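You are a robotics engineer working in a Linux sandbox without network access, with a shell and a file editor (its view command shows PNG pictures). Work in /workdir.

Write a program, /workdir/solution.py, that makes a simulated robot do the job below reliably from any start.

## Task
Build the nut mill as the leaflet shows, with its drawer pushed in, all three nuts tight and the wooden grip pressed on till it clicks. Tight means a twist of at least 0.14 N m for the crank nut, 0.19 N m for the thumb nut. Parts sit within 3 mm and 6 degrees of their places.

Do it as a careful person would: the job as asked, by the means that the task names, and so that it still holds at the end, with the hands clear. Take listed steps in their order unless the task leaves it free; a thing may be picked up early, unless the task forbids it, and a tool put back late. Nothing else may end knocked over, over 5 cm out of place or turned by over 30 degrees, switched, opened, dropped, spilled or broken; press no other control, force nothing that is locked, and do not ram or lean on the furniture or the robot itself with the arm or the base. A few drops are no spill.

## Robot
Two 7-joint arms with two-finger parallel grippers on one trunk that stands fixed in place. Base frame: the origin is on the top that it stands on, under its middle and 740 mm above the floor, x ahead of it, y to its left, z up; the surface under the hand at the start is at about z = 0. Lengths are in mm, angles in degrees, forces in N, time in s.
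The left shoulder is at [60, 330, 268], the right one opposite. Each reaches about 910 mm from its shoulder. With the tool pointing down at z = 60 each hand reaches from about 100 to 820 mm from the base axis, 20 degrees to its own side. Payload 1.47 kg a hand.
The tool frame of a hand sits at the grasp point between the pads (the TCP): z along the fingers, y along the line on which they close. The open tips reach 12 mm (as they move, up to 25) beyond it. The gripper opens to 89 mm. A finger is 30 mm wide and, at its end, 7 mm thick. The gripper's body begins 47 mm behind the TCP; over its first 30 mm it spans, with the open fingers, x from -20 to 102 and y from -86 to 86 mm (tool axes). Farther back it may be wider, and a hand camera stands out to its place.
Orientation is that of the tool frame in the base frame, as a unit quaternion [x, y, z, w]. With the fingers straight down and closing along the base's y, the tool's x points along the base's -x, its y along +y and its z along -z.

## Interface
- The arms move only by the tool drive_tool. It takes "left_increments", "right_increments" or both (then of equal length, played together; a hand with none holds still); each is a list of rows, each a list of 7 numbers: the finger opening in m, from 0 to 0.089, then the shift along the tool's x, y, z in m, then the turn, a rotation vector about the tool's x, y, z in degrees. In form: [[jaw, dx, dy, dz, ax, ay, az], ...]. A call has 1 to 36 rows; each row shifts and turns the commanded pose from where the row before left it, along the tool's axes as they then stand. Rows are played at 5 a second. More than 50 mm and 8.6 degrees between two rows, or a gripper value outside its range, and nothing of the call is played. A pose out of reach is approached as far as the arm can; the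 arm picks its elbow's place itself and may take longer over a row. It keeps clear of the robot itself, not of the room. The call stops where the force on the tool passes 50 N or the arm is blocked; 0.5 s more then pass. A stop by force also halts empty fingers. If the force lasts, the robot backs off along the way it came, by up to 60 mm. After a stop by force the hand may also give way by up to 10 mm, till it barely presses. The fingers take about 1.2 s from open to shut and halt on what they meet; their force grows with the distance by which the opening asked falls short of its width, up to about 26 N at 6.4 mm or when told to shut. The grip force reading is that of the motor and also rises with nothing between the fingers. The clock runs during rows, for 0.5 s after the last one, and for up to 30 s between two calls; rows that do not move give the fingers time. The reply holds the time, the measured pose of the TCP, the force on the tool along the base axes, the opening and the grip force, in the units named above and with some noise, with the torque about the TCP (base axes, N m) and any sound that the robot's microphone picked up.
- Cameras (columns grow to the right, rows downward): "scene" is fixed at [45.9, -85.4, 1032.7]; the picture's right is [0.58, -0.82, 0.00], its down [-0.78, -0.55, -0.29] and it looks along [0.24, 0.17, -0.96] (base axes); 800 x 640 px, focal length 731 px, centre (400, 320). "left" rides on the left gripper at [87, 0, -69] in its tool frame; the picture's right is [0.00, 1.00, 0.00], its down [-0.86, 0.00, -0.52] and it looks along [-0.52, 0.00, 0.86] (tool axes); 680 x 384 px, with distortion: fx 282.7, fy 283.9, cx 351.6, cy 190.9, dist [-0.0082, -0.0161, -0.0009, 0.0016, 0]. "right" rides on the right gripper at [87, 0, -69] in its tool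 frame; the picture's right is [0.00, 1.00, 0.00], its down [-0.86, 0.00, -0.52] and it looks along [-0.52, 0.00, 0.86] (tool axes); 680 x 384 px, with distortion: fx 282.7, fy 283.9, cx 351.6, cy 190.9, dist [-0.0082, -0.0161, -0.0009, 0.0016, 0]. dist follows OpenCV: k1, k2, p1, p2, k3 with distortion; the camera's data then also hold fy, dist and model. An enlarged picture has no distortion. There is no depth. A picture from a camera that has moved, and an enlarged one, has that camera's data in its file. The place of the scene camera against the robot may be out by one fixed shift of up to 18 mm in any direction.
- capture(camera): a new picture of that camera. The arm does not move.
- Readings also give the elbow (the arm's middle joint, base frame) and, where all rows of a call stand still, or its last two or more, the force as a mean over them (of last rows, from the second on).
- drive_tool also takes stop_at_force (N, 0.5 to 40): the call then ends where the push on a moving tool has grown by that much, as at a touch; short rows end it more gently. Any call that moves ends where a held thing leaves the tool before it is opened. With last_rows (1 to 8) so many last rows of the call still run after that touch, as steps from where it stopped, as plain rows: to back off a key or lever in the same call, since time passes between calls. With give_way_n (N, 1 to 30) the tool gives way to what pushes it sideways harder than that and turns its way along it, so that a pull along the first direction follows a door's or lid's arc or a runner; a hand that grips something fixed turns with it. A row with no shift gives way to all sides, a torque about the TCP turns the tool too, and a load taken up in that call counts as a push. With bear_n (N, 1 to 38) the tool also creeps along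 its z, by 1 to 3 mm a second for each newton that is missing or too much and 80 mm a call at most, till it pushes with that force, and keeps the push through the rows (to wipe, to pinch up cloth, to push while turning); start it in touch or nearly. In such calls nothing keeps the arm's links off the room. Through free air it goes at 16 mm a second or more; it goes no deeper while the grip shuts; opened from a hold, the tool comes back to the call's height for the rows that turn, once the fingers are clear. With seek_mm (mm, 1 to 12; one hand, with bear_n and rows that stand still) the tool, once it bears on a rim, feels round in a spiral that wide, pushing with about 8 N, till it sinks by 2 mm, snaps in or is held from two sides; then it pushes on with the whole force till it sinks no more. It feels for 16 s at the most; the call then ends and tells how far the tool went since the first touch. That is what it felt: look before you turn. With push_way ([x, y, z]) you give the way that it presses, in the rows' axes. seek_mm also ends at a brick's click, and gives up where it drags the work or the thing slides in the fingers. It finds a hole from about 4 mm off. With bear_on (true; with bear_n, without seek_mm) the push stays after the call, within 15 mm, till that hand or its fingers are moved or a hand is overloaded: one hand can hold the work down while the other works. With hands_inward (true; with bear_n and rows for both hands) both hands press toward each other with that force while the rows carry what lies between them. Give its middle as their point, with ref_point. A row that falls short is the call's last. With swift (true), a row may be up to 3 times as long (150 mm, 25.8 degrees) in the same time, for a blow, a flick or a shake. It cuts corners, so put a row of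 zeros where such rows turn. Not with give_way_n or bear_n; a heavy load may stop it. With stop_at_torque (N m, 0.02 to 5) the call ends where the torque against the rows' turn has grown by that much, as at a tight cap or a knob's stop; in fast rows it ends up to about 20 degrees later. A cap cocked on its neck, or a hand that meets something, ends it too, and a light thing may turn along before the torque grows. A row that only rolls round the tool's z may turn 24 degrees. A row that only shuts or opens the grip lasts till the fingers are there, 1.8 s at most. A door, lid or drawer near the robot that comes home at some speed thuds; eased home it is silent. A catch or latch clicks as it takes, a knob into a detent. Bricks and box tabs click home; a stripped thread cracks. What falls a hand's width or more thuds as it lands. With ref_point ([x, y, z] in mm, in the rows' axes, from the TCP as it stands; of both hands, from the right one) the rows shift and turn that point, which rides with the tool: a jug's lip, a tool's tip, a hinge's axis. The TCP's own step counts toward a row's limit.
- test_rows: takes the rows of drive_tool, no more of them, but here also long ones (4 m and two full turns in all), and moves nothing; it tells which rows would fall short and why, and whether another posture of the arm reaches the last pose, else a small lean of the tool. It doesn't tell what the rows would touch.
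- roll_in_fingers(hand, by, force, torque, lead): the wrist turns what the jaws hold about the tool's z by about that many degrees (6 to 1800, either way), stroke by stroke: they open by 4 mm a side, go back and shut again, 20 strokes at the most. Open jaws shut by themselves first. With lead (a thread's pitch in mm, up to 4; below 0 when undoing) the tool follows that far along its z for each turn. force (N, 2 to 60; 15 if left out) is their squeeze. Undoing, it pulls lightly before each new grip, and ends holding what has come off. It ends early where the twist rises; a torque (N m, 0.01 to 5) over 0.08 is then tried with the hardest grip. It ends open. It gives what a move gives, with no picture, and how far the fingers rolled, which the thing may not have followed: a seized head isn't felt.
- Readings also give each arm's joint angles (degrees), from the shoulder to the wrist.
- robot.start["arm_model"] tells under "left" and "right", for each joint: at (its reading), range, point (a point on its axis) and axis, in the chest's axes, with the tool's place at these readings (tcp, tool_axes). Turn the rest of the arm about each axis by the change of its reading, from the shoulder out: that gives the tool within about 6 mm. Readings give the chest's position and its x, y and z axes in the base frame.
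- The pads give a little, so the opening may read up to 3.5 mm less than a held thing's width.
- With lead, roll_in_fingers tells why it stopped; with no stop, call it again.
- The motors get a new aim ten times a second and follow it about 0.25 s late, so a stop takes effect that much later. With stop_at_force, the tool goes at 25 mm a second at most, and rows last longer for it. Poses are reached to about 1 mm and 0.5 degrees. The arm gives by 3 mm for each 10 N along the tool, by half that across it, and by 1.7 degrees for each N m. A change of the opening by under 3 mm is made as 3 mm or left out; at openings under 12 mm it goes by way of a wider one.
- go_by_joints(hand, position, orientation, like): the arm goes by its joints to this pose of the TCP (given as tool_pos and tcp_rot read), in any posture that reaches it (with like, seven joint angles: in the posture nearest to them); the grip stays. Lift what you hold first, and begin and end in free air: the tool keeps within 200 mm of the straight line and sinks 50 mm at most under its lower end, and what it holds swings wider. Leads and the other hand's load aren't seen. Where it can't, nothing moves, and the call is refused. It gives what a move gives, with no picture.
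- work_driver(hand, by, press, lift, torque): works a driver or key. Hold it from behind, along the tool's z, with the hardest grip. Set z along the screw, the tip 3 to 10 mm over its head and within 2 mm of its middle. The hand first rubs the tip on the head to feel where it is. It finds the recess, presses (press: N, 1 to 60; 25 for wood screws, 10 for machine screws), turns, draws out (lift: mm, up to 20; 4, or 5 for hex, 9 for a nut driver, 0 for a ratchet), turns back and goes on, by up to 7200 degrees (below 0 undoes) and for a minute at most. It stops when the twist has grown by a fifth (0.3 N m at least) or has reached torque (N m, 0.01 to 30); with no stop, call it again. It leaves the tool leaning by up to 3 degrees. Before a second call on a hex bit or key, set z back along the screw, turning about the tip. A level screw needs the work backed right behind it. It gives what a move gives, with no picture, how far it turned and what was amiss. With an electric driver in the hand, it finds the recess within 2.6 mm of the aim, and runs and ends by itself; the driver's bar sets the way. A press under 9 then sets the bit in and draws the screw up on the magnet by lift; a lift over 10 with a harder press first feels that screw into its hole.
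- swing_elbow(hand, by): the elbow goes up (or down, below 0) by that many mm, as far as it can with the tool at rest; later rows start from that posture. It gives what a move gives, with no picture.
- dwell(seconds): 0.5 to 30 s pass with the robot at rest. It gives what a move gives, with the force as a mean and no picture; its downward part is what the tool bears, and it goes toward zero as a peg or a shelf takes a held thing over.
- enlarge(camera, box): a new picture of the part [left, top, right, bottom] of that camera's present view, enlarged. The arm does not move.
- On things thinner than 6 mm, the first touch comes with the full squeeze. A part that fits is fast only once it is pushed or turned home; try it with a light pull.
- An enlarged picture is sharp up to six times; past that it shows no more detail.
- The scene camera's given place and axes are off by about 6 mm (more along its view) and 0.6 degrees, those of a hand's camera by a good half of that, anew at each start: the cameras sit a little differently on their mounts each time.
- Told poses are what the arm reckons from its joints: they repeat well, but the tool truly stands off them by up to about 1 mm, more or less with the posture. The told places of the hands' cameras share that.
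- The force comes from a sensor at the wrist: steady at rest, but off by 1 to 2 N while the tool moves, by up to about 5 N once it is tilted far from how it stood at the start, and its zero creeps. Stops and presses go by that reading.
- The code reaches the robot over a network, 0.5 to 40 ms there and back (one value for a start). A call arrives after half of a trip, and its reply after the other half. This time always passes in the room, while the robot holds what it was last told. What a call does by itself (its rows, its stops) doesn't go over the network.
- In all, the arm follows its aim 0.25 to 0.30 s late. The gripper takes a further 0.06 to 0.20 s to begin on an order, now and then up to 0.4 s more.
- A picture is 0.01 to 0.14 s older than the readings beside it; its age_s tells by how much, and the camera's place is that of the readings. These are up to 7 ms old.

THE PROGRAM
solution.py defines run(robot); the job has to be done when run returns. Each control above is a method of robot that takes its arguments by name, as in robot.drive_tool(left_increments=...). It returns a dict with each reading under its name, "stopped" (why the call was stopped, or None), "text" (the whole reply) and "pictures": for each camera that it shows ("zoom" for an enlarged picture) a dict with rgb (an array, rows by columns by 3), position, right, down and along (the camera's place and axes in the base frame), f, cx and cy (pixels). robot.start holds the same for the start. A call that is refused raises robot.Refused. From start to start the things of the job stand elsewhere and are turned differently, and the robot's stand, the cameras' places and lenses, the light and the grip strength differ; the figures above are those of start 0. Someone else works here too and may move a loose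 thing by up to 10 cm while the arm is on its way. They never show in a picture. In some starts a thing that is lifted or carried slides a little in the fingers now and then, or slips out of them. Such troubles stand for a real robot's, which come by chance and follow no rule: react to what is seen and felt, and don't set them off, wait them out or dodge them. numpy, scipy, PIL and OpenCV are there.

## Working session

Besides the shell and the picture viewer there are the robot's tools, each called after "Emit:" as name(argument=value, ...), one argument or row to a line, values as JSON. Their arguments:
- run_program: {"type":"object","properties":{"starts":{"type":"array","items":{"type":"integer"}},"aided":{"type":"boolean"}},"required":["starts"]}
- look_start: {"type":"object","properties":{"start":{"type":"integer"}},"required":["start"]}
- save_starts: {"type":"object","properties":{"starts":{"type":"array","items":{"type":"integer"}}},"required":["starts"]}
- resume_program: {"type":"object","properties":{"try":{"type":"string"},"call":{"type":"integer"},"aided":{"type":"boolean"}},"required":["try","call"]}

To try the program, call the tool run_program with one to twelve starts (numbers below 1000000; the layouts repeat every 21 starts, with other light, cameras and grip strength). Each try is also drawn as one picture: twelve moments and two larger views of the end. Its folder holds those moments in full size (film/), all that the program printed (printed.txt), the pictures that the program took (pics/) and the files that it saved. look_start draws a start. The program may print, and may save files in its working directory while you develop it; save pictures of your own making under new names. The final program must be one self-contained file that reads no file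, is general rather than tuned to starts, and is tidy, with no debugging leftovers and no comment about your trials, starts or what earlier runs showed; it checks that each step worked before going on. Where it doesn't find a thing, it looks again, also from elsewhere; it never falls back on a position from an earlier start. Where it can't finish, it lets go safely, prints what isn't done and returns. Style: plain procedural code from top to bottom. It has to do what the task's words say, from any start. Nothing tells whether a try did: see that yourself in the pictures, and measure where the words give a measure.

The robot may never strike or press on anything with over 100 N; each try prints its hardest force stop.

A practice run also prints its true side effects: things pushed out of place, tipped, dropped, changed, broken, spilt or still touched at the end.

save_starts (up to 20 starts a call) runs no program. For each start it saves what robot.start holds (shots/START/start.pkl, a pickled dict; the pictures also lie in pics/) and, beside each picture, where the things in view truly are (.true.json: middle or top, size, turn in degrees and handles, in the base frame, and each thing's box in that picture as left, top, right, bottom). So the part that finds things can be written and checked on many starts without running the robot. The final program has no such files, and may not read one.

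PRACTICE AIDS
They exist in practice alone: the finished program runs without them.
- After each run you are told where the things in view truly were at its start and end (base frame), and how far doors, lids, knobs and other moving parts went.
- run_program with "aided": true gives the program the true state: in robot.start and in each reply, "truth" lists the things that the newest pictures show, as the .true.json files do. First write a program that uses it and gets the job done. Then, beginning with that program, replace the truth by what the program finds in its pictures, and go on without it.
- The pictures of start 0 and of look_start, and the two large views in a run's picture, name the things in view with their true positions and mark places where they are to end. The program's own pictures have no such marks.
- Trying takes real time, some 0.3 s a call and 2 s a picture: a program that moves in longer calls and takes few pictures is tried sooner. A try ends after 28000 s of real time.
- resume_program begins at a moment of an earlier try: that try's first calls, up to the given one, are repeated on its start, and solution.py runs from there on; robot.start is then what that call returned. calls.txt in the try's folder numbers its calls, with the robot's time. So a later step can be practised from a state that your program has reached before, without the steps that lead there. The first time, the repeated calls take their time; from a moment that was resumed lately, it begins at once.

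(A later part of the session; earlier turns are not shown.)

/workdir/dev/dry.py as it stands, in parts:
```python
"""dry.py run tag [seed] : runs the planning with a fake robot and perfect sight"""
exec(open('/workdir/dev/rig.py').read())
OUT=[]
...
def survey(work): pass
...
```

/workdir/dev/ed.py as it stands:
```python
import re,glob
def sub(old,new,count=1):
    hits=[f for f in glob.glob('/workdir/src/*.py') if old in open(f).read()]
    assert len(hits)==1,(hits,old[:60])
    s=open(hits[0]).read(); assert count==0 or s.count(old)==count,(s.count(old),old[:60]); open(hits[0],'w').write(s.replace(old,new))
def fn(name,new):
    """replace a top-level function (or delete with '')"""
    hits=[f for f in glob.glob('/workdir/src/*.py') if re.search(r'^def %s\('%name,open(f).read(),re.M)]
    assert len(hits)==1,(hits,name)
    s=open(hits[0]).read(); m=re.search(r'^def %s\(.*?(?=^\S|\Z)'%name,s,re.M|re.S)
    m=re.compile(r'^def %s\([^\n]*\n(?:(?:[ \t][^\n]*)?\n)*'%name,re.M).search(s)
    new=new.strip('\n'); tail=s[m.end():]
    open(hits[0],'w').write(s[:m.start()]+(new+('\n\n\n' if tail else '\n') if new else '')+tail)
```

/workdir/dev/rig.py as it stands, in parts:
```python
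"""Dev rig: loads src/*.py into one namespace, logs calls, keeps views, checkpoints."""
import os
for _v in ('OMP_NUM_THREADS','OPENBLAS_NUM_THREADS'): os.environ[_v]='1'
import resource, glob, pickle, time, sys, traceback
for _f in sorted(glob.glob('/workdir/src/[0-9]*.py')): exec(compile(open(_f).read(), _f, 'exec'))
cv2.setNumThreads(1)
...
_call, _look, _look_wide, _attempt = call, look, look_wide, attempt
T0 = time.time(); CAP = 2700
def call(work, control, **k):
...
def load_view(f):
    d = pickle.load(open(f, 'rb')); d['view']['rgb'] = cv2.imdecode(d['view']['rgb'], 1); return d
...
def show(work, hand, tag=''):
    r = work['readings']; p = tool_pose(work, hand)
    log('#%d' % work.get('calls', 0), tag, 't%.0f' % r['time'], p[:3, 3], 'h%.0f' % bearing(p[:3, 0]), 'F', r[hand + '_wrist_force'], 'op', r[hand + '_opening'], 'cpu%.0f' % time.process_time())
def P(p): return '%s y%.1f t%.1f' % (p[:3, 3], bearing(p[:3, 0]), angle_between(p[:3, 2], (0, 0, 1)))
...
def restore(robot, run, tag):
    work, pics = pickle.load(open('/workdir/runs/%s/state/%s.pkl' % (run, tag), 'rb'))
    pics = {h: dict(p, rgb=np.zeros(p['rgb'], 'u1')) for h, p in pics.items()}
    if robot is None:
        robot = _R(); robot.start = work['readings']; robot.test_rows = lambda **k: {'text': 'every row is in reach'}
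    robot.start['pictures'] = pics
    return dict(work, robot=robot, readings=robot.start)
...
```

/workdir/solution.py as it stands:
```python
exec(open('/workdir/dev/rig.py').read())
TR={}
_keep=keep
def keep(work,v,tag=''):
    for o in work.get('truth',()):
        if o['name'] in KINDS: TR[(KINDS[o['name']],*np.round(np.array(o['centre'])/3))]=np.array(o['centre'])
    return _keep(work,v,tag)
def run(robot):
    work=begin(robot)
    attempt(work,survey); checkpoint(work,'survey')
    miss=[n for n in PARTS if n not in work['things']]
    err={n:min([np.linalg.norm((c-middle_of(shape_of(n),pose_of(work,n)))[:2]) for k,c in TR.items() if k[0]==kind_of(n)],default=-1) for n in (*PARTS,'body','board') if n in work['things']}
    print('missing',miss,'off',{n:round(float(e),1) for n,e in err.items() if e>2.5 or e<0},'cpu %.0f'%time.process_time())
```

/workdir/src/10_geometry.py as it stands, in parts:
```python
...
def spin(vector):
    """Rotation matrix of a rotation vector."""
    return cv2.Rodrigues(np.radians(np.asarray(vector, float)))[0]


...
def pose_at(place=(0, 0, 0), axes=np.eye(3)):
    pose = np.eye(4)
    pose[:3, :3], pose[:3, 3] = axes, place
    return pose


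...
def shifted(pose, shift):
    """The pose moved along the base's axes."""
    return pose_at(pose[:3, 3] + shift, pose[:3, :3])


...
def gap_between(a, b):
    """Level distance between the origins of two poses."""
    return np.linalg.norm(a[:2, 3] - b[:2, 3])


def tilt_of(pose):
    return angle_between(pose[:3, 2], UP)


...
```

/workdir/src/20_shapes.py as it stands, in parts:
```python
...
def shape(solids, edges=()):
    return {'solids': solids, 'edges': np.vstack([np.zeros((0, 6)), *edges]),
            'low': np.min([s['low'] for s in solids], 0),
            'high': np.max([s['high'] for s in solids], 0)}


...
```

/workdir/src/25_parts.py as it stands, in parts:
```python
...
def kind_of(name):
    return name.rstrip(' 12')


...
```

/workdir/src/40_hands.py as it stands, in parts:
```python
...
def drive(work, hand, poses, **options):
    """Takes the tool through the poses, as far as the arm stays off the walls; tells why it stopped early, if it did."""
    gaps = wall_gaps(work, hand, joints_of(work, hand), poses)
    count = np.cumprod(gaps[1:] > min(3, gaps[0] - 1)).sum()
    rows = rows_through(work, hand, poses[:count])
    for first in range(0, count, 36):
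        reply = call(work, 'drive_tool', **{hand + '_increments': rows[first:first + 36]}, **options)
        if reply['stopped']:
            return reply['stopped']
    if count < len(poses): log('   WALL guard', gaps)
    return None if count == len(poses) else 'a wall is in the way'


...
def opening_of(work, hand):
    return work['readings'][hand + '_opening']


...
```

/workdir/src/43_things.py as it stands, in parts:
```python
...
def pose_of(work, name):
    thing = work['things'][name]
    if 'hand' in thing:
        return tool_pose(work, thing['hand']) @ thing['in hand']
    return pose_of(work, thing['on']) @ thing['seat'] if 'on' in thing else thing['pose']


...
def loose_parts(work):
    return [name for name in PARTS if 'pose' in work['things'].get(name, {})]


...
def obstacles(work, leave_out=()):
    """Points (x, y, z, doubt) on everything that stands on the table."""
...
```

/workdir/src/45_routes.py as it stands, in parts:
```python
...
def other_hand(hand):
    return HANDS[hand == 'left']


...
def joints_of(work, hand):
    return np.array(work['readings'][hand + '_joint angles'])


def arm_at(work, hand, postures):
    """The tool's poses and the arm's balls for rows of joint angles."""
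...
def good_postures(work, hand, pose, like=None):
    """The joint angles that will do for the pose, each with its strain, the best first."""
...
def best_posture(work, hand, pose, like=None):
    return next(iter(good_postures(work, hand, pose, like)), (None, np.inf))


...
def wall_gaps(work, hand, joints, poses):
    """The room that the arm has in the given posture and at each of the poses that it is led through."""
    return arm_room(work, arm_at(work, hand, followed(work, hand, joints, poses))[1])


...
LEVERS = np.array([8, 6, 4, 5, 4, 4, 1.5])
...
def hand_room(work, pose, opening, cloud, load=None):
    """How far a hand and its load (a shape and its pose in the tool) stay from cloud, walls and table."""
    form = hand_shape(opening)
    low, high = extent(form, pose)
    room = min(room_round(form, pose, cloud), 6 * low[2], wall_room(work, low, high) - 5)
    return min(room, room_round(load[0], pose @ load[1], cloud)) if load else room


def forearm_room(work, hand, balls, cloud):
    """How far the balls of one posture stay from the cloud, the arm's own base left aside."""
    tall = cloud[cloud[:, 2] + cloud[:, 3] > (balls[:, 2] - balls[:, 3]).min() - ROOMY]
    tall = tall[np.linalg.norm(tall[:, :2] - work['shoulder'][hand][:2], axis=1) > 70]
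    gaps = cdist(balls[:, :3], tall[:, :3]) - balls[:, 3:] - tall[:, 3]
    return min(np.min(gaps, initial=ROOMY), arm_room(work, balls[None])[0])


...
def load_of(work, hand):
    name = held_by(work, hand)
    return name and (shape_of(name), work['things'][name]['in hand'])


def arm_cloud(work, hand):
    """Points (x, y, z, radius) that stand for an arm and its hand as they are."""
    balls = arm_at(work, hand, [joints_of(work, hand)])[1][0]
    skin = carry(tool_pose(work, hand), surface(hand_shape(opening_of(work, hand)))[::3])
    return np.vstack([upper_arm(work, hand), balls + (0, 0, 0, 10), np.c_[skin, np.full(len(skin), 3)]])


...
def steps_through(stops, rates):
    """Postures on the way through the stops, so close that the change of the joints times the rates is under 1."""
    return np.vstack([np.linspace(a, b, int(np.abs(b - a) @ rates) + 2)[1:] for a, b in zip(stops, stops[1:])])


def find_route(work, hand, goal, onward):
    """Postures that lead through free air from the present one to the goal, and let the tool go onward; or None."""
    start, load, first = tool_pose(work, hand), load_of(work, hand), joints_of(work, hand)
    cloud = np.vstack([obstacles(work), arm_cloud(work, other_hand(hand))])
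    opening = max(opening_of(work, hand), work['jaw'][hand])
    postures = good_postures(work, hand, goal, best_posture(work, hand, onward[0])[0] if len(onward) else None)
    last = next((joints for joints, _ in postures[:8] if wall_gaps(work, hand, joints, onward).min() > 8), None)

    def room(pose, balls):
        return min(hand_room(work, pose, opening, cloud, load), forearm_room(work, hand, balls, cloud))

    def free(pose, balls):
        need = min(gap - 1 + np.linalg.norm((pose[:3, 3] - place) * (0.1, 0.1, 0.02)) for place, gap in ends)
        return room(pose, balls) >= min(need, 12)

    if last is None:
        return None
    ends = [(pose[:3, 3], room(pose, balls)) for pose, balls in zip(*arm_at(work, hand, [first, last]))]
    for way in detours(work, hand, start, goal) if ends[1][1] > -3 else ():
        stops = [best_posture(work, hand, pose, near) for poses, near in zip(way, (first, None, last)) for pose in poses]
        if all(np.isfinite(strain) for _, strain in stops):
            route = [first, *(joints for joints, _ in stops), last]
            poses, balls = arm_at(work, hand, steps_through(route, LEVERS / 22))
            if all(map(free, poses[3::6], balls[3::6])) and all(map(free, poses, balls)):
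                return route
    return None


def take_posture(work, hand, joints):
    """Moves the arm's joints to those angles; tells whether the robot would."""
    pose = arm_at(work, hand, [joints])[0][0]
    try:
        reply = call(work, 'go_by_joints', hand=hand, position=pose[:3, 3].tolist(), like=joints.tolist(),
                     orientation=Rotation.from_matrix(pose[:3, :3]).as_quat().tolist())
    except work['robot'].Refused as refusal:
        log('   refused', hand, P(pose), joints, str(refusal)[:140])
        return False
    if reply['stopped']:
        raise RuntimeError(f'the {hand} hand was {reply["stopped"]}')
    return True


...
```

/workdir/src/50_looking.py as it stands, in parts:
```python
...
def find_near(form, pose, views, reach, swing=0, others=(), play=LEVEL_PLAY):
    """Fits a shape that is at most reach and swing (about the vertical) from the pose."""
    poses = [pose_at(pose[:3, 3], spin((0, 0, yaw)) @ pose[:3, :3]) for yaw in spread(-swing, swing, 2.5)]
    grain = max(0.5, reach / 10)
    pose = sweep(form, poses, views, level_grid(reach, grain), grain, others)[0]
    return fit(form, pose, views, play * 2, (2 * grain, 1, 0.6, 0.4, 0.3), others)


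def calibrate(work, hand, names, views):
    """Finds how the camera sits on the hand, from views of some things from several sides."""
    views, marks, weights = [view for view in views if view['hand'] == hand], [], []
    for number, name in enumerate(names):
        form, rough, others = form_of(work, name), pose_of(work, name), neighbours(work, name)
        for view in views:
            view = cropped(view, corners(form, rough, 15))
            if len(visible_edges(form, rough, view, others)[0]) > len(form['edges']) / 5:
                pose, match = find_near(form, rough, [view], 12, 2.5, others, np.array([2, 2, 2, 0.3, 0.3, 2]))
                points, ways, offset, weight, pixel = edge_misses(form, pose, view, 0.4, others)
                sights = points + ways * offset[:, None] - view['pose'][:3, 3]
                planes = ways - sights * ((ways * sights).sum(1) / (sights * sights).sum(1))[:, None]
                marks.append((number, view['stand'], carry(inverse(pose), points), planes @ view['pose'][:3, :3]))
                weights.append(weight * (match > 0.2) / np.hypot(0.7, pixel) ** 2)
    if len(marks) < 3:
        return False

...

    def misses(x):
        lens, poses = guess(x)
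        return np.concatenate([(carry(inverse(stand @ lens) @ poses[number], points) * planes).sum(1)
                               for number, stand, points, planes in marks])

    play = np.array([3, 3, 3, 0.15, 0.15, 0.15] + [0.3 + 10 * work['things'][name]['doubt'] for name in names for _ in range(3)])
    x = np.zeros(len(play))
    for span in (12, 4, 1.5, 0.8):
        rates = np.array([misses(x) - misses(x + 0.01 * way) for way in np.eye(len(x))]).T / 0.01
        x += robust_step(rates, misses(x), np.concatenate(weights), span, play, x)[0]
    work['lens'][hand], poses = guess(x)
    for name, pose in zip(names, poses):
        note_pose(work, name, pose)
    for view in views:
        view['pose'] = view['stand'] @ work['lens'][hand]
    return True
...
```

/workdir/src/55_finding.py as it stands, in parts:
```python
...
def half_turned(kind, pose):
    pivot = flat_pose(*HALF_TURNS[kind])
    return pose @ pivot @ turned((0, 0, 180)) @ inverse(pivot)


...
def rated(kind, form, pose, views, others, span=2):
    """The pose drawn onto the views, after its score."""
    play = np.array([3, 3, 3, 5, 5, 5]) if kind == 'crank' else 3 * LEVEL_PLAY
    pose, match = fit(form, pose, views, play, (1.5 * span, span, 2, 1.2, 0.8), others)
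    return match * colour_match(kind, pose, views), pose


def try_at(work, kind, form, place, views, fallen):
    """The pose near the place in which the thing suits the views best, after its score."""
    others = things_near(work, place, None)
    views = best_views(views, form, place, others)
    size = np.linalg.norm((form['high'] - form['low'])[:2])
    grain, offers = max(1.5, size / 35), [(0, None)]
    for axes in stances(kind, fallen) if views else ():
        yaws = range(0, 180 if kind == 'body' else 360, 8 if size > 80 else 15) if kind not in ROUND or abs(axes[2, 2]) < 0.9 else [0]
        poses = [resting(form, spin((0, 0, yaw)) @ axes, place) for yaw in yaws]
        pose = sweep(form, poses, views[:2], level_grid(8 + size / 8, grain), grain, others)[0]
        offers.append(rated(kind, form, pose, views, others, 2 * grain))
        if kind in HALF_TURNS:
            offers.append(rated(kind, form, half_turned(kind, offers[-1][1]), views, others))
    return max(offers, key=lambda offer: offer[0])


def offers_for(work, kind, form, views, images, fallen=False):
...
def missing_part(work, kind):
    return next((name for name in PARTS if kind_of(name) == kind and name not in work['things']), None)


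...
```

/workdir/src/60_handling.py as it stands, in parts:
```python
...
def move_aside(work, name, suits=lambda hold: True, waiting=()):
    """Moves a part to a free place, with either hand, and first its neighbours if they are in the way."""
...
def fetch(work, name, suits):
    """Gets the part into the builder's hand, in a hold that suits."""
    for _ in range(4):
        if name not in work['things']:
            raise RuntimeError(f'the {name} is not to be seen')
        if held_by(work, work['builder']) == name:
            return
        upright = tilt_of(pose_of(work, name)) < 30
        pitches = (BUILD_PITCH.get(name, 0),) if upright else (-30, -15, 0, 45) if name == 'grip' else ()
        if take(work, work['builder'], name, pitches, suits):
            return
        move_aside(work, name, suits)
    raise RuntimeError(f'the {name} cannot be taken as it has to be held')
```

```bash
cd /workdir && cat > /tmp/e5.py <<'EOF'
import sys; sys.path.insert(0,'/workdir/dev')
from ed import *
fn('detours', '''
def plain_routes(work, hand, first, last):
    """Lists of postures that lead from one posture to another: straight, and ever higher up, across and down."""
    start, goal = arm_at(work, hand, [first, last])[0]

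    def raised(pose, joints, height):
        return [best_posture(work, hand, shifted(pose, (height - pose[2, 3]) * UP), joints)[0]] if height > pose[2, 3] + 5 else []

    lower, higher = sorted((start[2, 3], goal[2, 3]))
    if gap_between(start, goal) < 70 or lower > 160:
        yield [first, last]
    for height in (max(higher, 160), max(higher, 160) + 40, 250, 290, 330):
        route = [first, *raised(start, first, height), *raised(goal, last, height), last]
        if all(joints is not None for joints in route):
            yield route


def winding_route(work, hand, first, last, is_open):
    """Feels for a route from both of its ends, straight up at first and then at random, till the two meet."""
    trees, dice = ([[first]], [[last]]), np.random.default_rng(0)
    for attempt in range(360):
        near, far = trees[::(-1) ** attempt]
        branch = near[-1] if attempt < 12 else near[dice.integers(len(near))]
        pose = arm_at(work, hand, branch[-1:])[0][0]
        x, y, z, yaw = (0, 0, 30, 0) if attempt < 12 else dice.uniform((-150, -150, -20, -70), (150, 150, 120, 70)) * dice.uniform(0.2, 1)
        pose = pose_at(pose[:3, 3] + (x, y, z), spin((0, 0, yaw)) @ pose[:3, :3])
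        joints = best_posture(work, hand, pose, branch[-1])[0] if pose[2, 3] < 380 else None
        if joints is not None and is_open([branch[-1], joints]):
            near.append([*branch, joints])
            other = min(far, key=lambda route: np.abs(route[-1] - joints) @ LEVERS)
            if is_open([joints, other[-1]]):
                return (near[-1] + other[::-1])[::(-1) ** attempt]
    return None
''')
fn('find_route', '''
def find_route(work, hand, goal, onward):
    """Postures that lead through free air from the present one to the goal, and let the tool go onward; or None."""
    load, first = load_of(work, hand), joints_of(work, hand)
    cloud = np.vstack([obstacles(work), arm_cloud(work, other_hand(hand))])
    opening = max(opening_of(work, hand), work['jaw'][hand])
    postures = good_postures(work, hand, goal, best_posture(work, hand, onward[0])[0] if len(onward) else None)
    last = next((joints for joints, _ in postures[:8] if wall_gaps(work, hand, joints, onward).min() > 8), None)

    def room(pose, balls):
        return min(hand_room(work, pose, opening, cloud, load), forearm_room(work, hand, balls, cloud))

    def free(pose, balls):
        """Away from the route's ends, the hand has to stay high and keep more room."""
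        height = min(end[2, 3] - 15 + max(gap_between(pose, end) - 50, 0) for end, _ in ends)
        need = min(min(gap - 1, 6) + gap_between(pose, end) / 10 for end, gap in ends)
        return pose[2, 3] > min(height, 125) and room(pose, balls) >= min(need, 12)

    def is_open(route):
        poses, balls = arm_at(work, hand, steps_through(route, LEVERS / 22))
        return all(map(free, poses[3::6], balls[3::6])) and all(map(free, poses, balls))

    if last is None:
        return None
    ends = [(pose, room(pose, balls)) for pose, balls in zip(*arm_at(work, hand, [first, last]))]
    if ends[1][1] < -3:
        return None
    return next(filter(is_open, plain_routes(work, hand, first, last)), None) or winding_route(work, hand, first, last, is_open)
''')
sub("count = np.cumprod(gaps[1:] > min(3, gaps[0] - 1)).sum()", "count = np.cumprod(gaps[1:] > min(6, gaps[0] - 2)).sum()")
sub("""        if name not in work['things']:
            raise RuntimeError(f'the {name} is not to be seen')
        if held_by""", """        if name not in work['things']:
            # It may lie hidden under a part that leans on it.
            for other in loose_parts(work):
                if 8 < tilt_of(pose_of(work, other)) < 30:
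                    move_aside(work, other)
            raise RuntimeError(f'the {name} is not to be seen')
        if held_by""")
sub("""        if kind in HALF_TURNS:
            offers.append(rated(kind, form, half_turned(kind, offers[-1][1]), views, others))
""", """        if kind in HALF_TURNS:
            offers.append(rated(kind, form, half_turned(kind, offers[-1][1]), views, others))
        if kind in ('body', 'board'):
            offers += [rated(kind, form, find_near(form, pose, views, 26, 5, others)[0], views, others) for _, pose in offers[1:]]
""")
sub("pose, match = find_near(form, rough, [view], 12, 2.5, others,", "pose, match = find_near(form, rough, [view], 18, 2.5, others,")
sub("    for span in (12, 4, 1.5, 0.8):", "    for span in (24, 10, 4, 1.5, 0.8):")
sub("for attempt in range(360):", "for turn in range(360):")
s=open('/workdir/src/45_routes.py').read(); s=s.replace('(-1) ** attempt','(-1) ** turn').replace('if attempt < 12','if turn < 12'); open('/workdir/src/45_routes.py','w').write(s)
EOF
python /tmp/e5.py && python dev/lint.py
cat > dev/sv.py <<'EOF'
"""sv.py run : replays the first survey on saved views"""
exec(open('/workdir/dev/rig.py').read())
OUT=[]
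def log(*a): OUT.append(' '.join(map(str,a)))
run=sys.argv[1]; ref=restore(None,run,'survey'); work=restore(None,run,'survey')
D=[load_view(f) for f in sorted(glob.glob('/workdir/runs/%s/views/*.pkl'%run))]
wide=[d['view'] for d in D if d['view']['rgb'].shape[0]>500]; close=[d['view'] for d in D if d['view']['rgb'].shape[0]<500]
work.update(things=D[0]['things'],lens=D[0]['lens'],builder=None,clutter=np.zeros((0,4)))
def tour(work): return wide
def fly_round(work,hand): return close[:5]
def find_front(work,hand): pass
def check_offers(work,offers): log('OFFERS',[(k,round(s,2)) for s,_,k in offers if missing_part(work,k)])
def find_table(*a): pass
survey(work)
err={n:min(gap_between(pose_of(work,n),pose_of(ref,m)) for m in ref['things'] if kind_of(m)==kind_of(n)) for n in work['things'] if any(kind_of(m)==kind_of(n) for m in ref['things'])}
print(run,[l[9:] for l in OUT if 'found b' in l and 'bush' not in l],P(pose_of(work,'body')),'missing',[n for n in PARTS if n not in work['things']],{n:round(float(e),1) for n,e in err.items() if e>1},'lens',[work['lens'][h][:3,3]-ref['lens'][h][:3,3] for h in HANDS],'cpu %.0f'%time.process_time())
EOF
(python dev/sv.py 038_start28; python dev/sv.py 038_start30; python dev/dry.py 039_start38 survey) > /tmp/a.txt 2>&1 &
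(python dev/dry.py 039_start33 survey; python dev/dry.py 039_start39 survey; python dev/dry.py 038_start30 survey) > /tmp/b.txt 2>&1; wait; cat /tmp/a.txt /tmp/b.txt
```

```text
unused [] dups set() lines 2498
038_start28 ['body [230.5 469.6  -0. ] y22.9 t0.0 0.27', 'board [393.7 191.6  -0. ] y-88.2 t0.0 0.23'] [229.8 471.6  -0. ] y22.4 t0.0 missing [] {'body': 7.7} lens [array([ 0.5,  0.1, -0.1]), array([-0. , -0. ,  0.1])] cpu 45
038_start30 ['body [448.2 166.7  -0. ] y95.7 t0.0 0.18', 'board [404.4 -34.   -0. ] y-84.0 t0.0 0.21'] [444.5 172.3  -0. ] y96.2 t0.0 missing ['thumb nut 2'] {} lens [array([0., 0., 0.]), array([ 0., -0.,  0.])] cpu 43
At 341 s: the crank nut is not to be seen.
At 341 s: the crank nut is not to be seen.
039_start38 FAILED fitting the crank nut missing ['crank nut'] sim 342 cpu 21 moved ['crank', 'grip'] drags 0 noroute 1 slow [] []
039_start33 OK missing [] sim 420 cpu 30 moved ['spacer', 'collar'] drags 0 noroute 17 slow [] []
039_start39 OK missing [] sim 467 cpu 35 moved ['thumb', 'thumb', 'collar'] drags 0 noroute 0 slow [] []
At 245 s: the thumb nut 2 is not to be seen.
At 249 s: the thumb nut 2 is not to be seen.
038_start30 FAILED fitting the thumb nut 2 missing ['thumb nut 2'] sim 254 cpu 15 moved ['spacer', 'ring', 'crank'] drags 0 noroute 1 slow [] []
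```

```bash
cd /workdir && cat > dev/build.py <<'EOF'
"""build.py [out] : src -> one clean file"""
import glob,re,sys,ast
parts=[]
for f in sorted(glob.glob('/workdir/src/[0-9]*.py')):
    lines=[l for l in open(f).read().strip('\n').split('\n') if not re.match(r"\s*(log\(|show\(|checkpoint\(|if .*: log\(|work\['height'\] =)",l)]
    parts.append('\n'.join(lines).replace(' as refusal:',':'))
s='\n\n\n'.join(parts)+'\n'
t=ast.parse(s)
for fn in ast.walk(t):
    if isinstance(fn,ast.FunctionDef):
        st={n.id for n in ast.walk(fn) if isinstance(n,ast.Name) and isinstance(n.ctx,ast.Store)}|{a.arg for a in fn.args.args}
        ld={n.id for n in ast.walk(fn) if isinstance(n,ast.Name) and isinstance(n.ctx,ast.Load)}
        if st-ld-{'_'}: print('unused in',fn.name,st-ld-{'_'})
for w in ('log(','show(','checkpoint','truth','traceback',"'calls'",' P('): 
    for l in s.split('\n'):
        if re.search(r'(?<![\w.])'+re.escape(w.strip()),l): print('left:',l)
open(sys.argv[1] if len(sys.argv)>1 else '/workdir/dev/final.py','w').write(s); print(s.count('\n'),'lines; longest',max(map(len,s.split('\n'))))
EOF
python dev/build.py; echo "exec(open('/workdir/dev/rig.py').read())" > solution.py; sed -i 's/CAP = 2700/CAP = 3300/' dev/rig.py; df -h /workdir | tail -1
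```

```text
unused in note_held {'match'}
unused in turn_crank {'stopped'}
unused in press_grip {'short'}
2490 lines; longest 149
/dev/vda        252G  5.6G   76G   7% /
```

Emit:
run_program(
  starts=[42,44,45,51,52,53,57,58],
  aided=true,
)

```text
start 42: the program ran to its end; ended at 1493 s after 844 calls; force stops 0; side effects: none; picture: runs/040_start42/film.png
truly, at the start (base frame, mm): mill body middle [384.0, 38.0, 73.0], turned 4.0 degrees; meal drawer middle [465.0, 241.0, 19.0], turned -169.0 degrees; burr ring middle [161.0, 97.0, 12.0], turned -43.0 degrees; cone shaft middle [509.0, -151.0, 73.0], turned -93.0 degrees; brass hopper middle [354.0, 307.0, 26.0], turned -76.0 degrees; bridge bar middle [464.0, -149.0, 23.0], turned -93.0 degrees; nylon bush middle [268.0, -291.0, 5.0], turned 171.0 degrees; knurled collar middle [505.0, 3.0, 8.0], turned -168.0 degrees; crank arm middle [166.0, -150.0, 16.0], turned 95.0 degrees; long spacer middle [266.0, 409.0, 30.0], turned 86.0 degrees; long spacer middle [425.0, 140.0, 30.0], turned 161.0 degrees; wooden grip middle [170.0, -308.0, 12.0], turned -109.0 degrees; crank nut middle [255.0, 68.0, 9.0], turned -21.0 degrees; thumb nut middle [357.0, -156.0, 9.0], turned -173.0 degrees; thumb nut middle [299.0, 187.0, 9.0], turned 154.0 degrees; parts board middle [467.0, -149.0, 9.0], turned -93.0 degrees
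truly, at the end (base frame, mm): mill body middle [353.0, 52.0, 73.0], turned -10.0 degrees; meal drawer middle [348.0, 33.0, 29.0], turned -10.0 degrees; burr ring middle [352.0, 52.0, 76.0], turned -38.0 degrees; cone shaft middle [352.0, 52.0, 119.0], turned -63.0 degrees; brass hopper middle [351.0, 52.0, 96.0], turned -175.0 degrees; bridge bar middle [352.0, 53.0, 129.0], turned 170.0 degrees; nylon bush middle [352.0, 52.0, 139.0], turned -34.0 degrees; knurled collar middle [352.0, 52.0, 151.0], turned -45.0 degrees; crank arm middle [374.0, 20.0, 175.0], turned -55.0 degrees; long spacer middle [410.0, 42.0, 94.0], turned 47.0 degrees; long spacer middle [296.0, 63.0, 94.0], turned -133.0 degrees; wooden grip middle [396.0, -12.0, 187.0], turned -162.0 degrees; crank nut middle [353.0, 51.0, 179.0], turned -100.0 degrees; thumb nut middle [295.0, 62.0, 143.0], turned -162.0 degrees; thumb nut middle [410.0, 42.0, 143.0], turned 122.0 degrees; kulfi mould middle [321.0, -530.0, 43.0], turned 90.0 degrees
The nut mill is built.

start 44: the program ran to its end; ended at 1248 s after 937 calls; force stops 0; side effects: none; picture: runs/040_start44/film.png
truly, at the start (base frame, mm): mill body middle [390.0, 449.0, 73.0], turned -78.0 degrees; meal drawer middle [242.0, 536.0, 19.0], turned -179.0 degrees; burr ring middle [194.0, 783.0, 12.0], turned -106.0 degrees; cone shaft middle [486.0, 212.0, 73.0], turned -91.0 degrees; brass hopper middle [346.0, 685.0, 26.0], turned 55.0 degrees; bridge bar middle [441.0, 213.0, 23.0], turned -91.0 degrees; nylon bush middle [378.0, 576.0, 5.0], turned -120.0 degrees; knurled collar middle [103.0, 258.0, 8.0], turned 175.0 degrees; crank arm middle [305.0, 233.0, 16.0], turned 101.0 degrees; long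 spacer middle [459.0, 595.0, 30.0], turned 102.0 degrees; long spacer middle [396.0, 844.0, 30.0], turned 60.0 degrees; wooden grip middle [259.0, 385.0, 12.0], turned -41.0 degrees; crank nut middle [192.0, 398.0, 9.0], turned -15.0 degrees; thumb nut middle [512.0, 350.0, 9.0], turned -72.0 degrees; thumb nut middle [289.0, 138.0, 9.0], turned 50.0 degrees; kulfi mould middle [321.0, 26.0, 43.0], turned 90.0 degrees
truly, at the end (base frame, mm): mill body middle [390.0, 449.0, 73.0], turned -78.0 degrees; meal drawer middle [371.0, 444.0, 29.0], turned -78.0 degrees; burr ring middle [390.0, 449.0, 76.0], turned -123.0 degrees; cone shaft middle [390.0, 449.0, 119.0], turned -47.0 degrees; brass hopper middle [391.0, 449.0, 96.0], turned 68.0 degrees; bridge bar middle [390.0, 449.0, 129.0], turned -78.0 degrees; nylon bush middle [390.0, 449.0, 139.0], turned -137.0 degrees; knurled collar middle [107.0, 265.0, 13.0], turned 99.0 degrees; crank arm middle [305.0, 233.0, 16.0], turned 101.0 degrees; long spacer middle [377.0, 505.0, 94.0], turned 175.0 degrees; long spacer middle [402.0, 393.0, 94.0], turned -168.0 degrees; wooden grip middle [214.0, 119.0, 20.0], turned 77.0 degrees; crank nut middle [192.0, 398.0, 9.0], turned -15.0 degrees; thumb nut middle [402.0, 392.0, 143.0], turned 158.0 degrees; thumb nut middle [378.0, 506.0, 143.0], turned 8.0 degrees; bamboo stick middle [428.0, -505.0, 74.0], turned 90.0 degrees
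At 1036 s: the collar is not in the fingers.
At 1103 s: the collar is not to be seen.
At 1148 s: no hand can take the collar.
At 1195 s: no hand can take the collar.
At 1248 s: no hand can take the collar.
Not done: fitting the collar, fitting the crank, fitting the crank nut, fitting the grip, pressing the grip on, turning the crank to its place

start 45: the program ran to its end; ended at 1207 s after 1080 calls; force stops 0; side effects: none; picture: runs/040_start45/film.png
truly, at the start (base frame, mm): mill body middle [557.0, 407.0, 73.0], turned -6.0 degrees; meal drawer middle [333.0, 84.0, 19.0], turned 48.0 degrees; burr ring middle [320.0, 245.0, 12.0], turned -84.0 degrees; cone shaft middle [479.0, -146.0, 73.0], turned -97.0 degrees; brass hopper middle [294.0, 378.0, 26.0], turned -115.0 degrees; bridge bar middle [435.0, -141.0, 23.0], turned -97.0 degrees; nylon bush middle [230.0, -32.0, 5.0], turned 20.0 degrees; knurled collar middle [264.0, -242.0, 8.0], turned 103.0 degrees; crank arm middle [205.0, -11.0, 16.0], turned 65.0 degrees; long spacer middle [451.0, 228.0, 30.0], turned 77.0 degrees; long spacer middle [401.0, 219.0, 30.0], turned 128.0 degrees; wooden grip middle [237.0, -128.0, 12.0], turned 144.0 degrees; crank nut middle [215.0, -185.0, 9.0], turned -98.0 degrees; thumb nut middle [431.0, 42.0, 9.0], turned -10.0 degrees; thumb nut middle [315.0, -79.0, 9.0], turned -117.0 degrees; leaflet middle [647.0, 60.0, 135.0], turned -90.0 degrees
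truly, at the end (base frame, mm): mill body middle [475.0, 386.0, 73.0], turned 0.0 degrees; meal drawer middle [475.0, 367.0, 29.0], turned 0.0 degrees; burr ring middle [475.0, 386.0, 76.0], turned -84.0 degrees; cone shaft middle [475.0, 387.0, 119.0], turned -73.0 degrees; brass hopper middle [476.0, 386.0, 96.0], turned 170.0 degrees; bridge bar middle [474.0, 386.0, 129.0], turned -1.0 degrees; nylon bush middle [230.0, -32.0, 5.0], turned 20.0 degrees; knurled collar middle [264.0, -242.0, 8.0], turned 103.0 degrees; crank arm middle [205.0, -11.0, 16.0], turned 65.0 degrees; long spacer middle [416.0, 387.0, 94.0], turned 44.0 degrees; long spacer middle [533.0, 386.0, 94.0], turned 146.0 degrees; wooden grip middle [237.0, -128.0, 12.0], turned 144.0 degrees; crank nut middle [215.0, -185.0, 9.0], turned -98.0 degrees; thumb nut middle [417.0, 387.0, 143.0], turned 108.0 degrees; thumb nut middle [671.0, 326.0, 9.0], turned -54.0 degrees; kulfi mould middle [321.0, -530.0, 43.0], turned 90.0 degrees
At 231 s: something lies before the slot.
At 371 s: the ring is not in the fingers.
At 920 s: the thumb nut 2 is not in the fingers.
At 1044 s: the thumb nut 2 is not seen on its thread.
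At 1096 s: the thumb nut 2 is not to be seen.
At 1146 s: the thumb nut 2 is not to be seen.
At 1200 s: the thumb nut 2 is not to be seen.
Not done: fitting the thumb nut 2, fitting the bush, fitting the collar, fitting the crank, fitting the crank nut, fitting the grip, pressing the grip on, turning the crank to its place

start 51: the program ran to its end; ended at 1878 s after 1470 calls; force stops 0; side effects: none; picture: runs/040_start51/film.png
truly, at the start (base frame, mm): mill body middle [445.0, 173.0, 73.0], turned -84.0 degrees; meal drawer middle [289.0, 378.0, 19.0], turned 163.0 degrees; burr ring middle [149.0, 455.0, 12.0], turned 40.0 degrees; cone shaft middle [448.0, -31.0, 73.0], turned -84.0 degrees; brass hopper middle [497.0, 426.0, 26.0], turned -54.0 degrees; bridge bar middle [403.0, -36.0, 23.0], turned -84.0 degrees; nylon bush middle [177.0, 189.0, 5.0], turned -70.0 degrees; knurled collar middle [265.0, 81.0, 8.0], turned 174.0 degrees; crank arm middle [208.0, 52.0, 28.0], turned 29.0 degrees; long spacer middle [334.0, 120.0, 30.0], turned -77.0 degrees; long spacer middle [402.0, 304.0, 30.0], turned 147.0 degrees; wooden grip middle [153.0, -48.0, 12.0], turned -118.0 degrees; crank nut middle [298.0, -92.0, 9.0], turned -69.0 degrees; thumb nut middle [175.0, 35.0, 9.0], turned 56.0 degrees; thumb nut middle [339.0, 238.0, 9.0], turned 11.0 degrees; parts board middle [406.0, -35.0, 9.0], turned -84.0 degrees
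truly, at the end (base frame, mm): mill body middle [445.0, 173.0, 73.0], turned -84.0 degrees; meal drawer middle [425.0, 171.0, 29.0], turned -84.0 degrees; cone shaft middle [444.0, 173.0, 119.0], turned -60.0 degrees; brass hopper middle [445.0, 173.0, 96.0], turned 158.0 degrees; bridge bar middle [444.0, 173.0, 129.0], turned -84.0 degrees; nylon bush middle [444.0, 173.0, 139.0], turned -94.0 degrees; knurled collar middle [444.0, 172.0, 152.0], turned -150.0 degrees; crank arm middle [409.0, 153.0, 170.0], turned -150.0 degrees; long spacer middle [451.0, 116.0, 94.0], turned -156.0 degrees; long spacer middle [439.0, 230.0, 94.0], turned 91.0 degrees; crank nut middle [310.0, 237.0, 11.0], turned -61.0 degrees; thumb nut middle [451.0, 116.0, 143.0], turned 158.0 degrees; thumb nut middle [439.0, 231.0, 143.0], turned -155.0 degrees; kulfi mould middle [321.0, -430.0, 43.0], turned 90.0 degrees; kulfi mould middle [243.0, -430.0, 43.0], turned 90.0 degrees; kulfi stand base middle [378.0, -580.0, 44.0], turned -90.0 degrees
At 835 s: the thumb nut 2 is not to be seen.
At 1324 s: the crank nut is not where it was.
At 1520 s: the crank nut cannot be taken as it has to be held.
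At 1666 s: the crank nut cannot be taken as it has to be held.
At 1794 s: the crank nut cannot be taken as it has to be held.
At 1870 s: the crank nut is not where it was.
Not done: fitting the crank nut, fitting the grip, pressing the grip on, turning the crank to its place

start 52: the program ran to its end; ended at 1983 s after 1367 calls; force stops 0; side effects: none; picture: runs/040_start52/film.png
truly, at the start (base frame, mm): mill body middle [451.0, 245.0, 73.0], turned -82.0 degrees; meal drawer middle [136.0, 474.0, 19.0], turned 9.0 degrees; burr ring middle [453.0, 432.0, 12.0], turned 79.0 degrees; cone shaft middle [428.0, 26.0, 73.0], turned -102.0 degrees; brass hopper middle [326.0, 568.0, 26.0], turned 12.0 degrees; bridge bar middle [384.0, 36.0, 23.0], turned -102.0 degrees; nylon bush middle [166.0, 93.0, 5.0], turned 10.0 degrees; knurled collar middle [261.0, 258.0, 8.0], turned 97.0 degrees; crank arm middle [216.0, 25.0, 16.0], turned 142.0 degrees; long spacer middle [345.0, 222.0, 30.0], turned 20.0 degrees; long spacer middle [314.0, 343.0, 30.0], turned -157.0 degrees; wooden grip middle [224.0, 115.0, 12.0], turned 100.0 degrees; crank nut middle [270.0, 165.0, 9.0], turned 154.0 degrees; thumb nut middle [145.0, 174.0, 9.0], turned 145.0 degrees; thumb nut middle [238.0, 358.0, 9.0], turned 164.0 degrees; leaflet middle [645.0, 264.0, 135.0], turned -89.0 degrees
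truly, at the end (base frame, mm): mill body middle [451.0, 245.0, 73.0], turned -82.0 degrees; meal drawer middle [432.0, 242.0, 29.0], turned -82.0 degrees; burr ring middle [450.0, 245.0, 76.0], turned -4.0 degrees; cone shaft middle [450.0, 245.0, 119.0], turned -85.0 degrees; brass hopper middle [451.0, 245.0, 96.0], turned -100.0 degrees; bridge bar middle [450.0, 245.0, 129.0], turned -83.0 degrees; nylon bush middle [450.0, 244.0, 139.0], turned -13.0 degrees; knurled collar middle [450.0, 244.0, 151.0], turned 74.0 degrees; crank arm middle [412.0, 234.0, 175.0], turned -166.0 degrees; long spacer middle [443.0, 303.0, 94.0], turned 97.0 degrees; long spacer middle [458.0, 188.0, 94.0], turned 102.0 degrees; wooden grip middle [320.0, 341.0, 12.0], turned -37.0 degrees; crank nut middle [449.0, 243.0, 179.0], turned 126.0 degrees; thumb nut middle [459.0, 188.0, 143.0], turned -154.0 degrees; thumb nut middle [443.0, 303.0, 143.0], turned -71.0 degrees; kulfi stand base middle [378.0, -480.0, 44.0], turned -90.0 degrees
At 1665 s: the crank is not where it was.
At 1668 s: the left hand was stopped (left hand): the held thing left the tool; the commanded pose is now the measured one.
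At 1720 s: the crank is not where it was.
At 1720 s: the grip is not in the fingers.
At 1799 s: the crank is not where it was.
At 1885 s: the crank is not where it was.
At 1967 s: the crank is not where it was.
Not done: fitting the grip, pressing the grip on, turning the crank to its place

start 53: the program ran to its end; ended at 1988 s after 1167 calls; force stops 0; side effects: none; picture: runs/040_start53/film.png
truly, at the start (base frame, mm): mill body middle [400.0, 72.0, 73.0], turned -109.0 degrees; meal drawer middle [287.0, -100.0, 19.0], turned -86.0 degrees; burr ring middle [95.0, 227.0, 12.0], turned -2.0 degrees; cone shaft middle [481.0, -166.0, 73.0], turned -84.0 degrees; brass hopper middle [490.0, 270.0, 26.0], turned 4.0 degrees; bridge bar middle [436.0, -171.0, 23.0], turned -84.0 degrees; nylon bush middle [283.0, 182.0, 5.0], turned -1.0 degrees; knurled collar middle [104.0, -255.0, 8.0], turned -91.0 degrees; crank arm middle [169.0, -257.0, 16.0], turned -106.0 degrees; long spacer middle [416.0, 225.0, 30.0], turned 175.0 degrees; long spacer middle [421.0, 389.0, 30.0], turned -123.0 degrees; wooden grip middle [286.0, -214.0, 12.0], turned 130.0 degrees; crank nut middle [148.0, -151.0, 9.0], turned 162.0 degrees; thumb nut middle [212.0, 258.0, 9.0], turned -155.0 degrees; thumb nut middle [564.0, -199.0, 9.0], turned -168.0 degrees; parts board middle [439.0, -171.0, 9.0], turned -84.0 degrees
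truly, at the end (base frame, mm): mill body middle [399.0, 72.0, 73.0], turned -110.0 degrees; meal drawer middle [381.0, 78.0, 29.0], turned -110.0 degrees; burr ring middle [400.0, 72.0, 76.0], turned -7.0 degrees; cone shaft middle [398.0, 72.0, 119.0], turned -156.0 degrees; brass hopper middle [400.0, 72.0, 96.0], turned -61.0 degrees; bridge bar middle [399.0, 72.0, 129.0], turned -110.0 degrees; nylon bush middle [398.0, 72.0, 139.0], turned -93.0 degrees; knurled collar middle [397.0, 72.0, 151.0], turned -138.0 degrees; crank arm middle [362.0, 54.0, 174.0], turned -153.0 degrees; long spacer middle [419.0, 127.0, 94.0], turned 78.0 degrees; long spacer middle [379.0, 18.0, 94.0], turned 108.0 degrees; wooden grip middle [327.0, 37.0, 186.0], turned -117.0 degrees; crank nut middle [396.0, 71.0, 179.0], turned -171.0 degrees; thumb nut middle [380.0, 18.0, 143.0], turned 180.0 degrees; thumb nut middle [419.0, 127.0, 143.0], turned 179.0 degrees; kulfi mould middle [321.0, -530.0, 43.0], turned 90.0 degrees
At 143 s: the drawer is not where it was.
At 1465 s: there is no place to set the crank down.
The nut mill is built.

start 57: the program ran to its end; ended at 580 s after 595 calls; force stops 0; side effects: none; picture: runs/040_start57/film.png
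truly, at the start (base frame, mm): mill body middle [328.0, 439.0, 73.0], turned -75.0 degrees; meal drawer middle [254.0, 662.0, 19.0], turned 2.0 degrees; burr ring middle [478.0, 581.0, 12.0], turned 134.0 degrees; cone shaft middle [490.0, 235.0, 73.0], turned -90.0 degrees; brass hopper middle [380.0, 772.0, 26.0], turned 21.0 degrees; bridge bar middle [445.0, 235.0, 23.0], turned -90.0 degrees; nylon bush middle [345.0, 196.0, 5.0], turned -2.0 degrees; knurled collar middle [459.0, 394.0, 8.0], turned -91.0 degrees; crank arm middle [178.0, 422.0, 16.0], turned -151.0 degrees; long spacer middle [485.0, 648.0, 30.0], turned 37.0 degrees; long spacer middle [476.0, 488.0, 30.0], turned 63.0 degrees; wooden grip middle [90.0, 251.0, 12.0], turned 66.0 degrees; crank nut middle [162.0, 123.0, 9.0], turned 168.0 degrees; thumb nut middle [378.0, 660.0, 9.0], turned -112.0 degrees; thumb nut middle [612.0, 152.0, 9.0], turned 136.0 degrees; kulfi mould middle [321.0, 26.0, 43.0], turned 90.0 degrees
truly, at the end (base frame, mm): mill body middle [312.0, 520.0, 73.0], turned -82.0 degrees; meal drawer middle [209.0, 524.0, 24.0], turned -106.0 degrees; burr ring middle [478.0, 581.0, 12.0], turned 134.0 degrees; cone shaft middle [490.0, 235.0, 73.0], turned -90.0 degrees; brass hopper middle [380.0, 772.0, 26.0], turned 21.0 degrees; bridge bar middle [445.0, 235.0, 23.0], turned -90.0 degrees; nylon bush middle [345.0, 196.0, 5.0], turned -2.0 degrees; knurled collar middle [459.0, 394.0, 8.0], turned -91.0 degrees; crank arm middle [260.0, 136.0, 16.0], turned -90.0 degrees; long spacer middle [485.0, 648.0, 30.0], turned 37.0 degrees; long spacer middle [476.0, 488.0, 30.0], turned 63.0 degrees; wooden grip middle [90.0, 251.0, 12.0], turned 66.0 degrees;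 crank nut middle [162.0, 123.0, 9.0], turned 168.0 degrees; thumb nut middle [378.0, 660.0, 9.0], turned -112.0 degrees; thumb nut middle [612.0, 152.0, 9.0], turned 136.0 degrees; bamboo stick middle [428.0, -505.0, 74.0], turned 90.0 degrees
At 349 s: something lies before the slot.
At 353 s: the drawer is not in the fingers.
At 426 s: no hand can take the drawer.
At 477 s: no hand can take the drawer.
At 526 s: no hand can take the drawer.
At 580 s: no hand can take the drawer.
Not done: fitting the drawer, fitting the ring, fitting the shaft, fitting the hopper, fitting the spacer 1, fitting the spacer 2, fitting the bar, fitting the thumb nut 1, fitting the thumb nut 2, fitting the bush, fitting the collar, fitting the crank, fitting the crank nut, fitting the grip, pressing the grip on, turning the crank to its place

start 58: the program ran to its end; ended at 2012 s after 1447 calls; force stops 0; side effects: none; picture: runs/040_start58/film.png
truly, at the start (base frame, mm): mill body middle [412.0, 319.0, 73.0], turned 113.0 degrees; meal drawer middle [187.0, 397.0, 19.0], turned 91.0 degrees; burr ring middle [281.0, 156.0, 12.0], turned -38.0 degrees; cone shaft middle [478.0, 44.0, 73.0], turned -97.0 degrees; brass hopper middle [588.0, 586.0, 26.0], turned 101.0 degrees; bridge bar middle [433.0, 49.0, 23.0], turned -97.0 degrees; nylon bush middle [129.0, 195.0, 5.0], turned -154.0 degrees; knurled collar middle [599.0, -17.0, 8.0], turned -87.0 degrees; crank arm middle [481.0, -61.0, 16.0], turned 177.0 degrees; long spacer middle [474.0, 497.0, 30.0], turned 144.0 degrees; long spacer middle [459.0, 563.0, 30.0], turned -17.0 degrees; wooden grip middle [218.0, -61.0, 12.0], turned 119.0 degrees; crank nut middle [246.0, 229.0, 9.0],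 turned -65.0 degrees; thumb nut middle [109.0, 250.0, 9.0], turned -46.0 degrees; thumb nut middle [189.0, 303.0, 9.0], turned 152.0 degrees; leaflet middle [647.0, -480.0, 135.0], turned -90.0 degrees
truly, at the end (base frame, mm): mill body middle [371.0, 348.0, 73.0], turned 98.0 degrees; burr ring middle [371.0, 349.0, 76.0], turned -29.0 degrees; cone shaft middle [371.0, 348.0, 119.0], turned -49.0 degrees; brass hopper middle [372.0, 348.0, 96.0], turned 125.0 degrees; bridge bar middle [371.0, 349.0, 129.0], turned -82.0 degrees; nylon bush middle [371.0, 348.0, 139.0], turned -170.0 degrees; knurled collar middle [370.0, 348.0, 151.0], turned -52.0 degrees; crank arm middle [341.0, 322.0, 174.0], turned -138.0 degrees; long spacer middle [364.0, 406.0, 94.0], turned -131.0 degrees; long spacer middle [379.0, 290.0, 94.0], turned -125.0 degrees; wooden grip middle [311.0, 295.0, 186.0], turned -58.0 degrees; crank nut middle [369.0, 347.0, 179.0], turned 110.0 degrees; thumb nut middle [379.0, 291.0, 143.0], turned 119.0 degrees; thumb nut middle [363.0, 406.0, 143.0], turned -154.0 degrees; kulfi stand base middle [378.0, -480.0, 44.0], turned -90.0 degrees; kulfi mould middle [321.0, -330.0, 43.0], turned 90.0 degrees
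At 529 s: there is no place to set the thumb nut 1 down.
At 1752 s: the grip does not click.
At 1817 s: the grip does not click.
At 1880 s: the grip does not click.
At 1947 s: the grip does not click.
At 2010 s: the grip does not click.
Not done: pressing the grip on, turning the crank to its place
```

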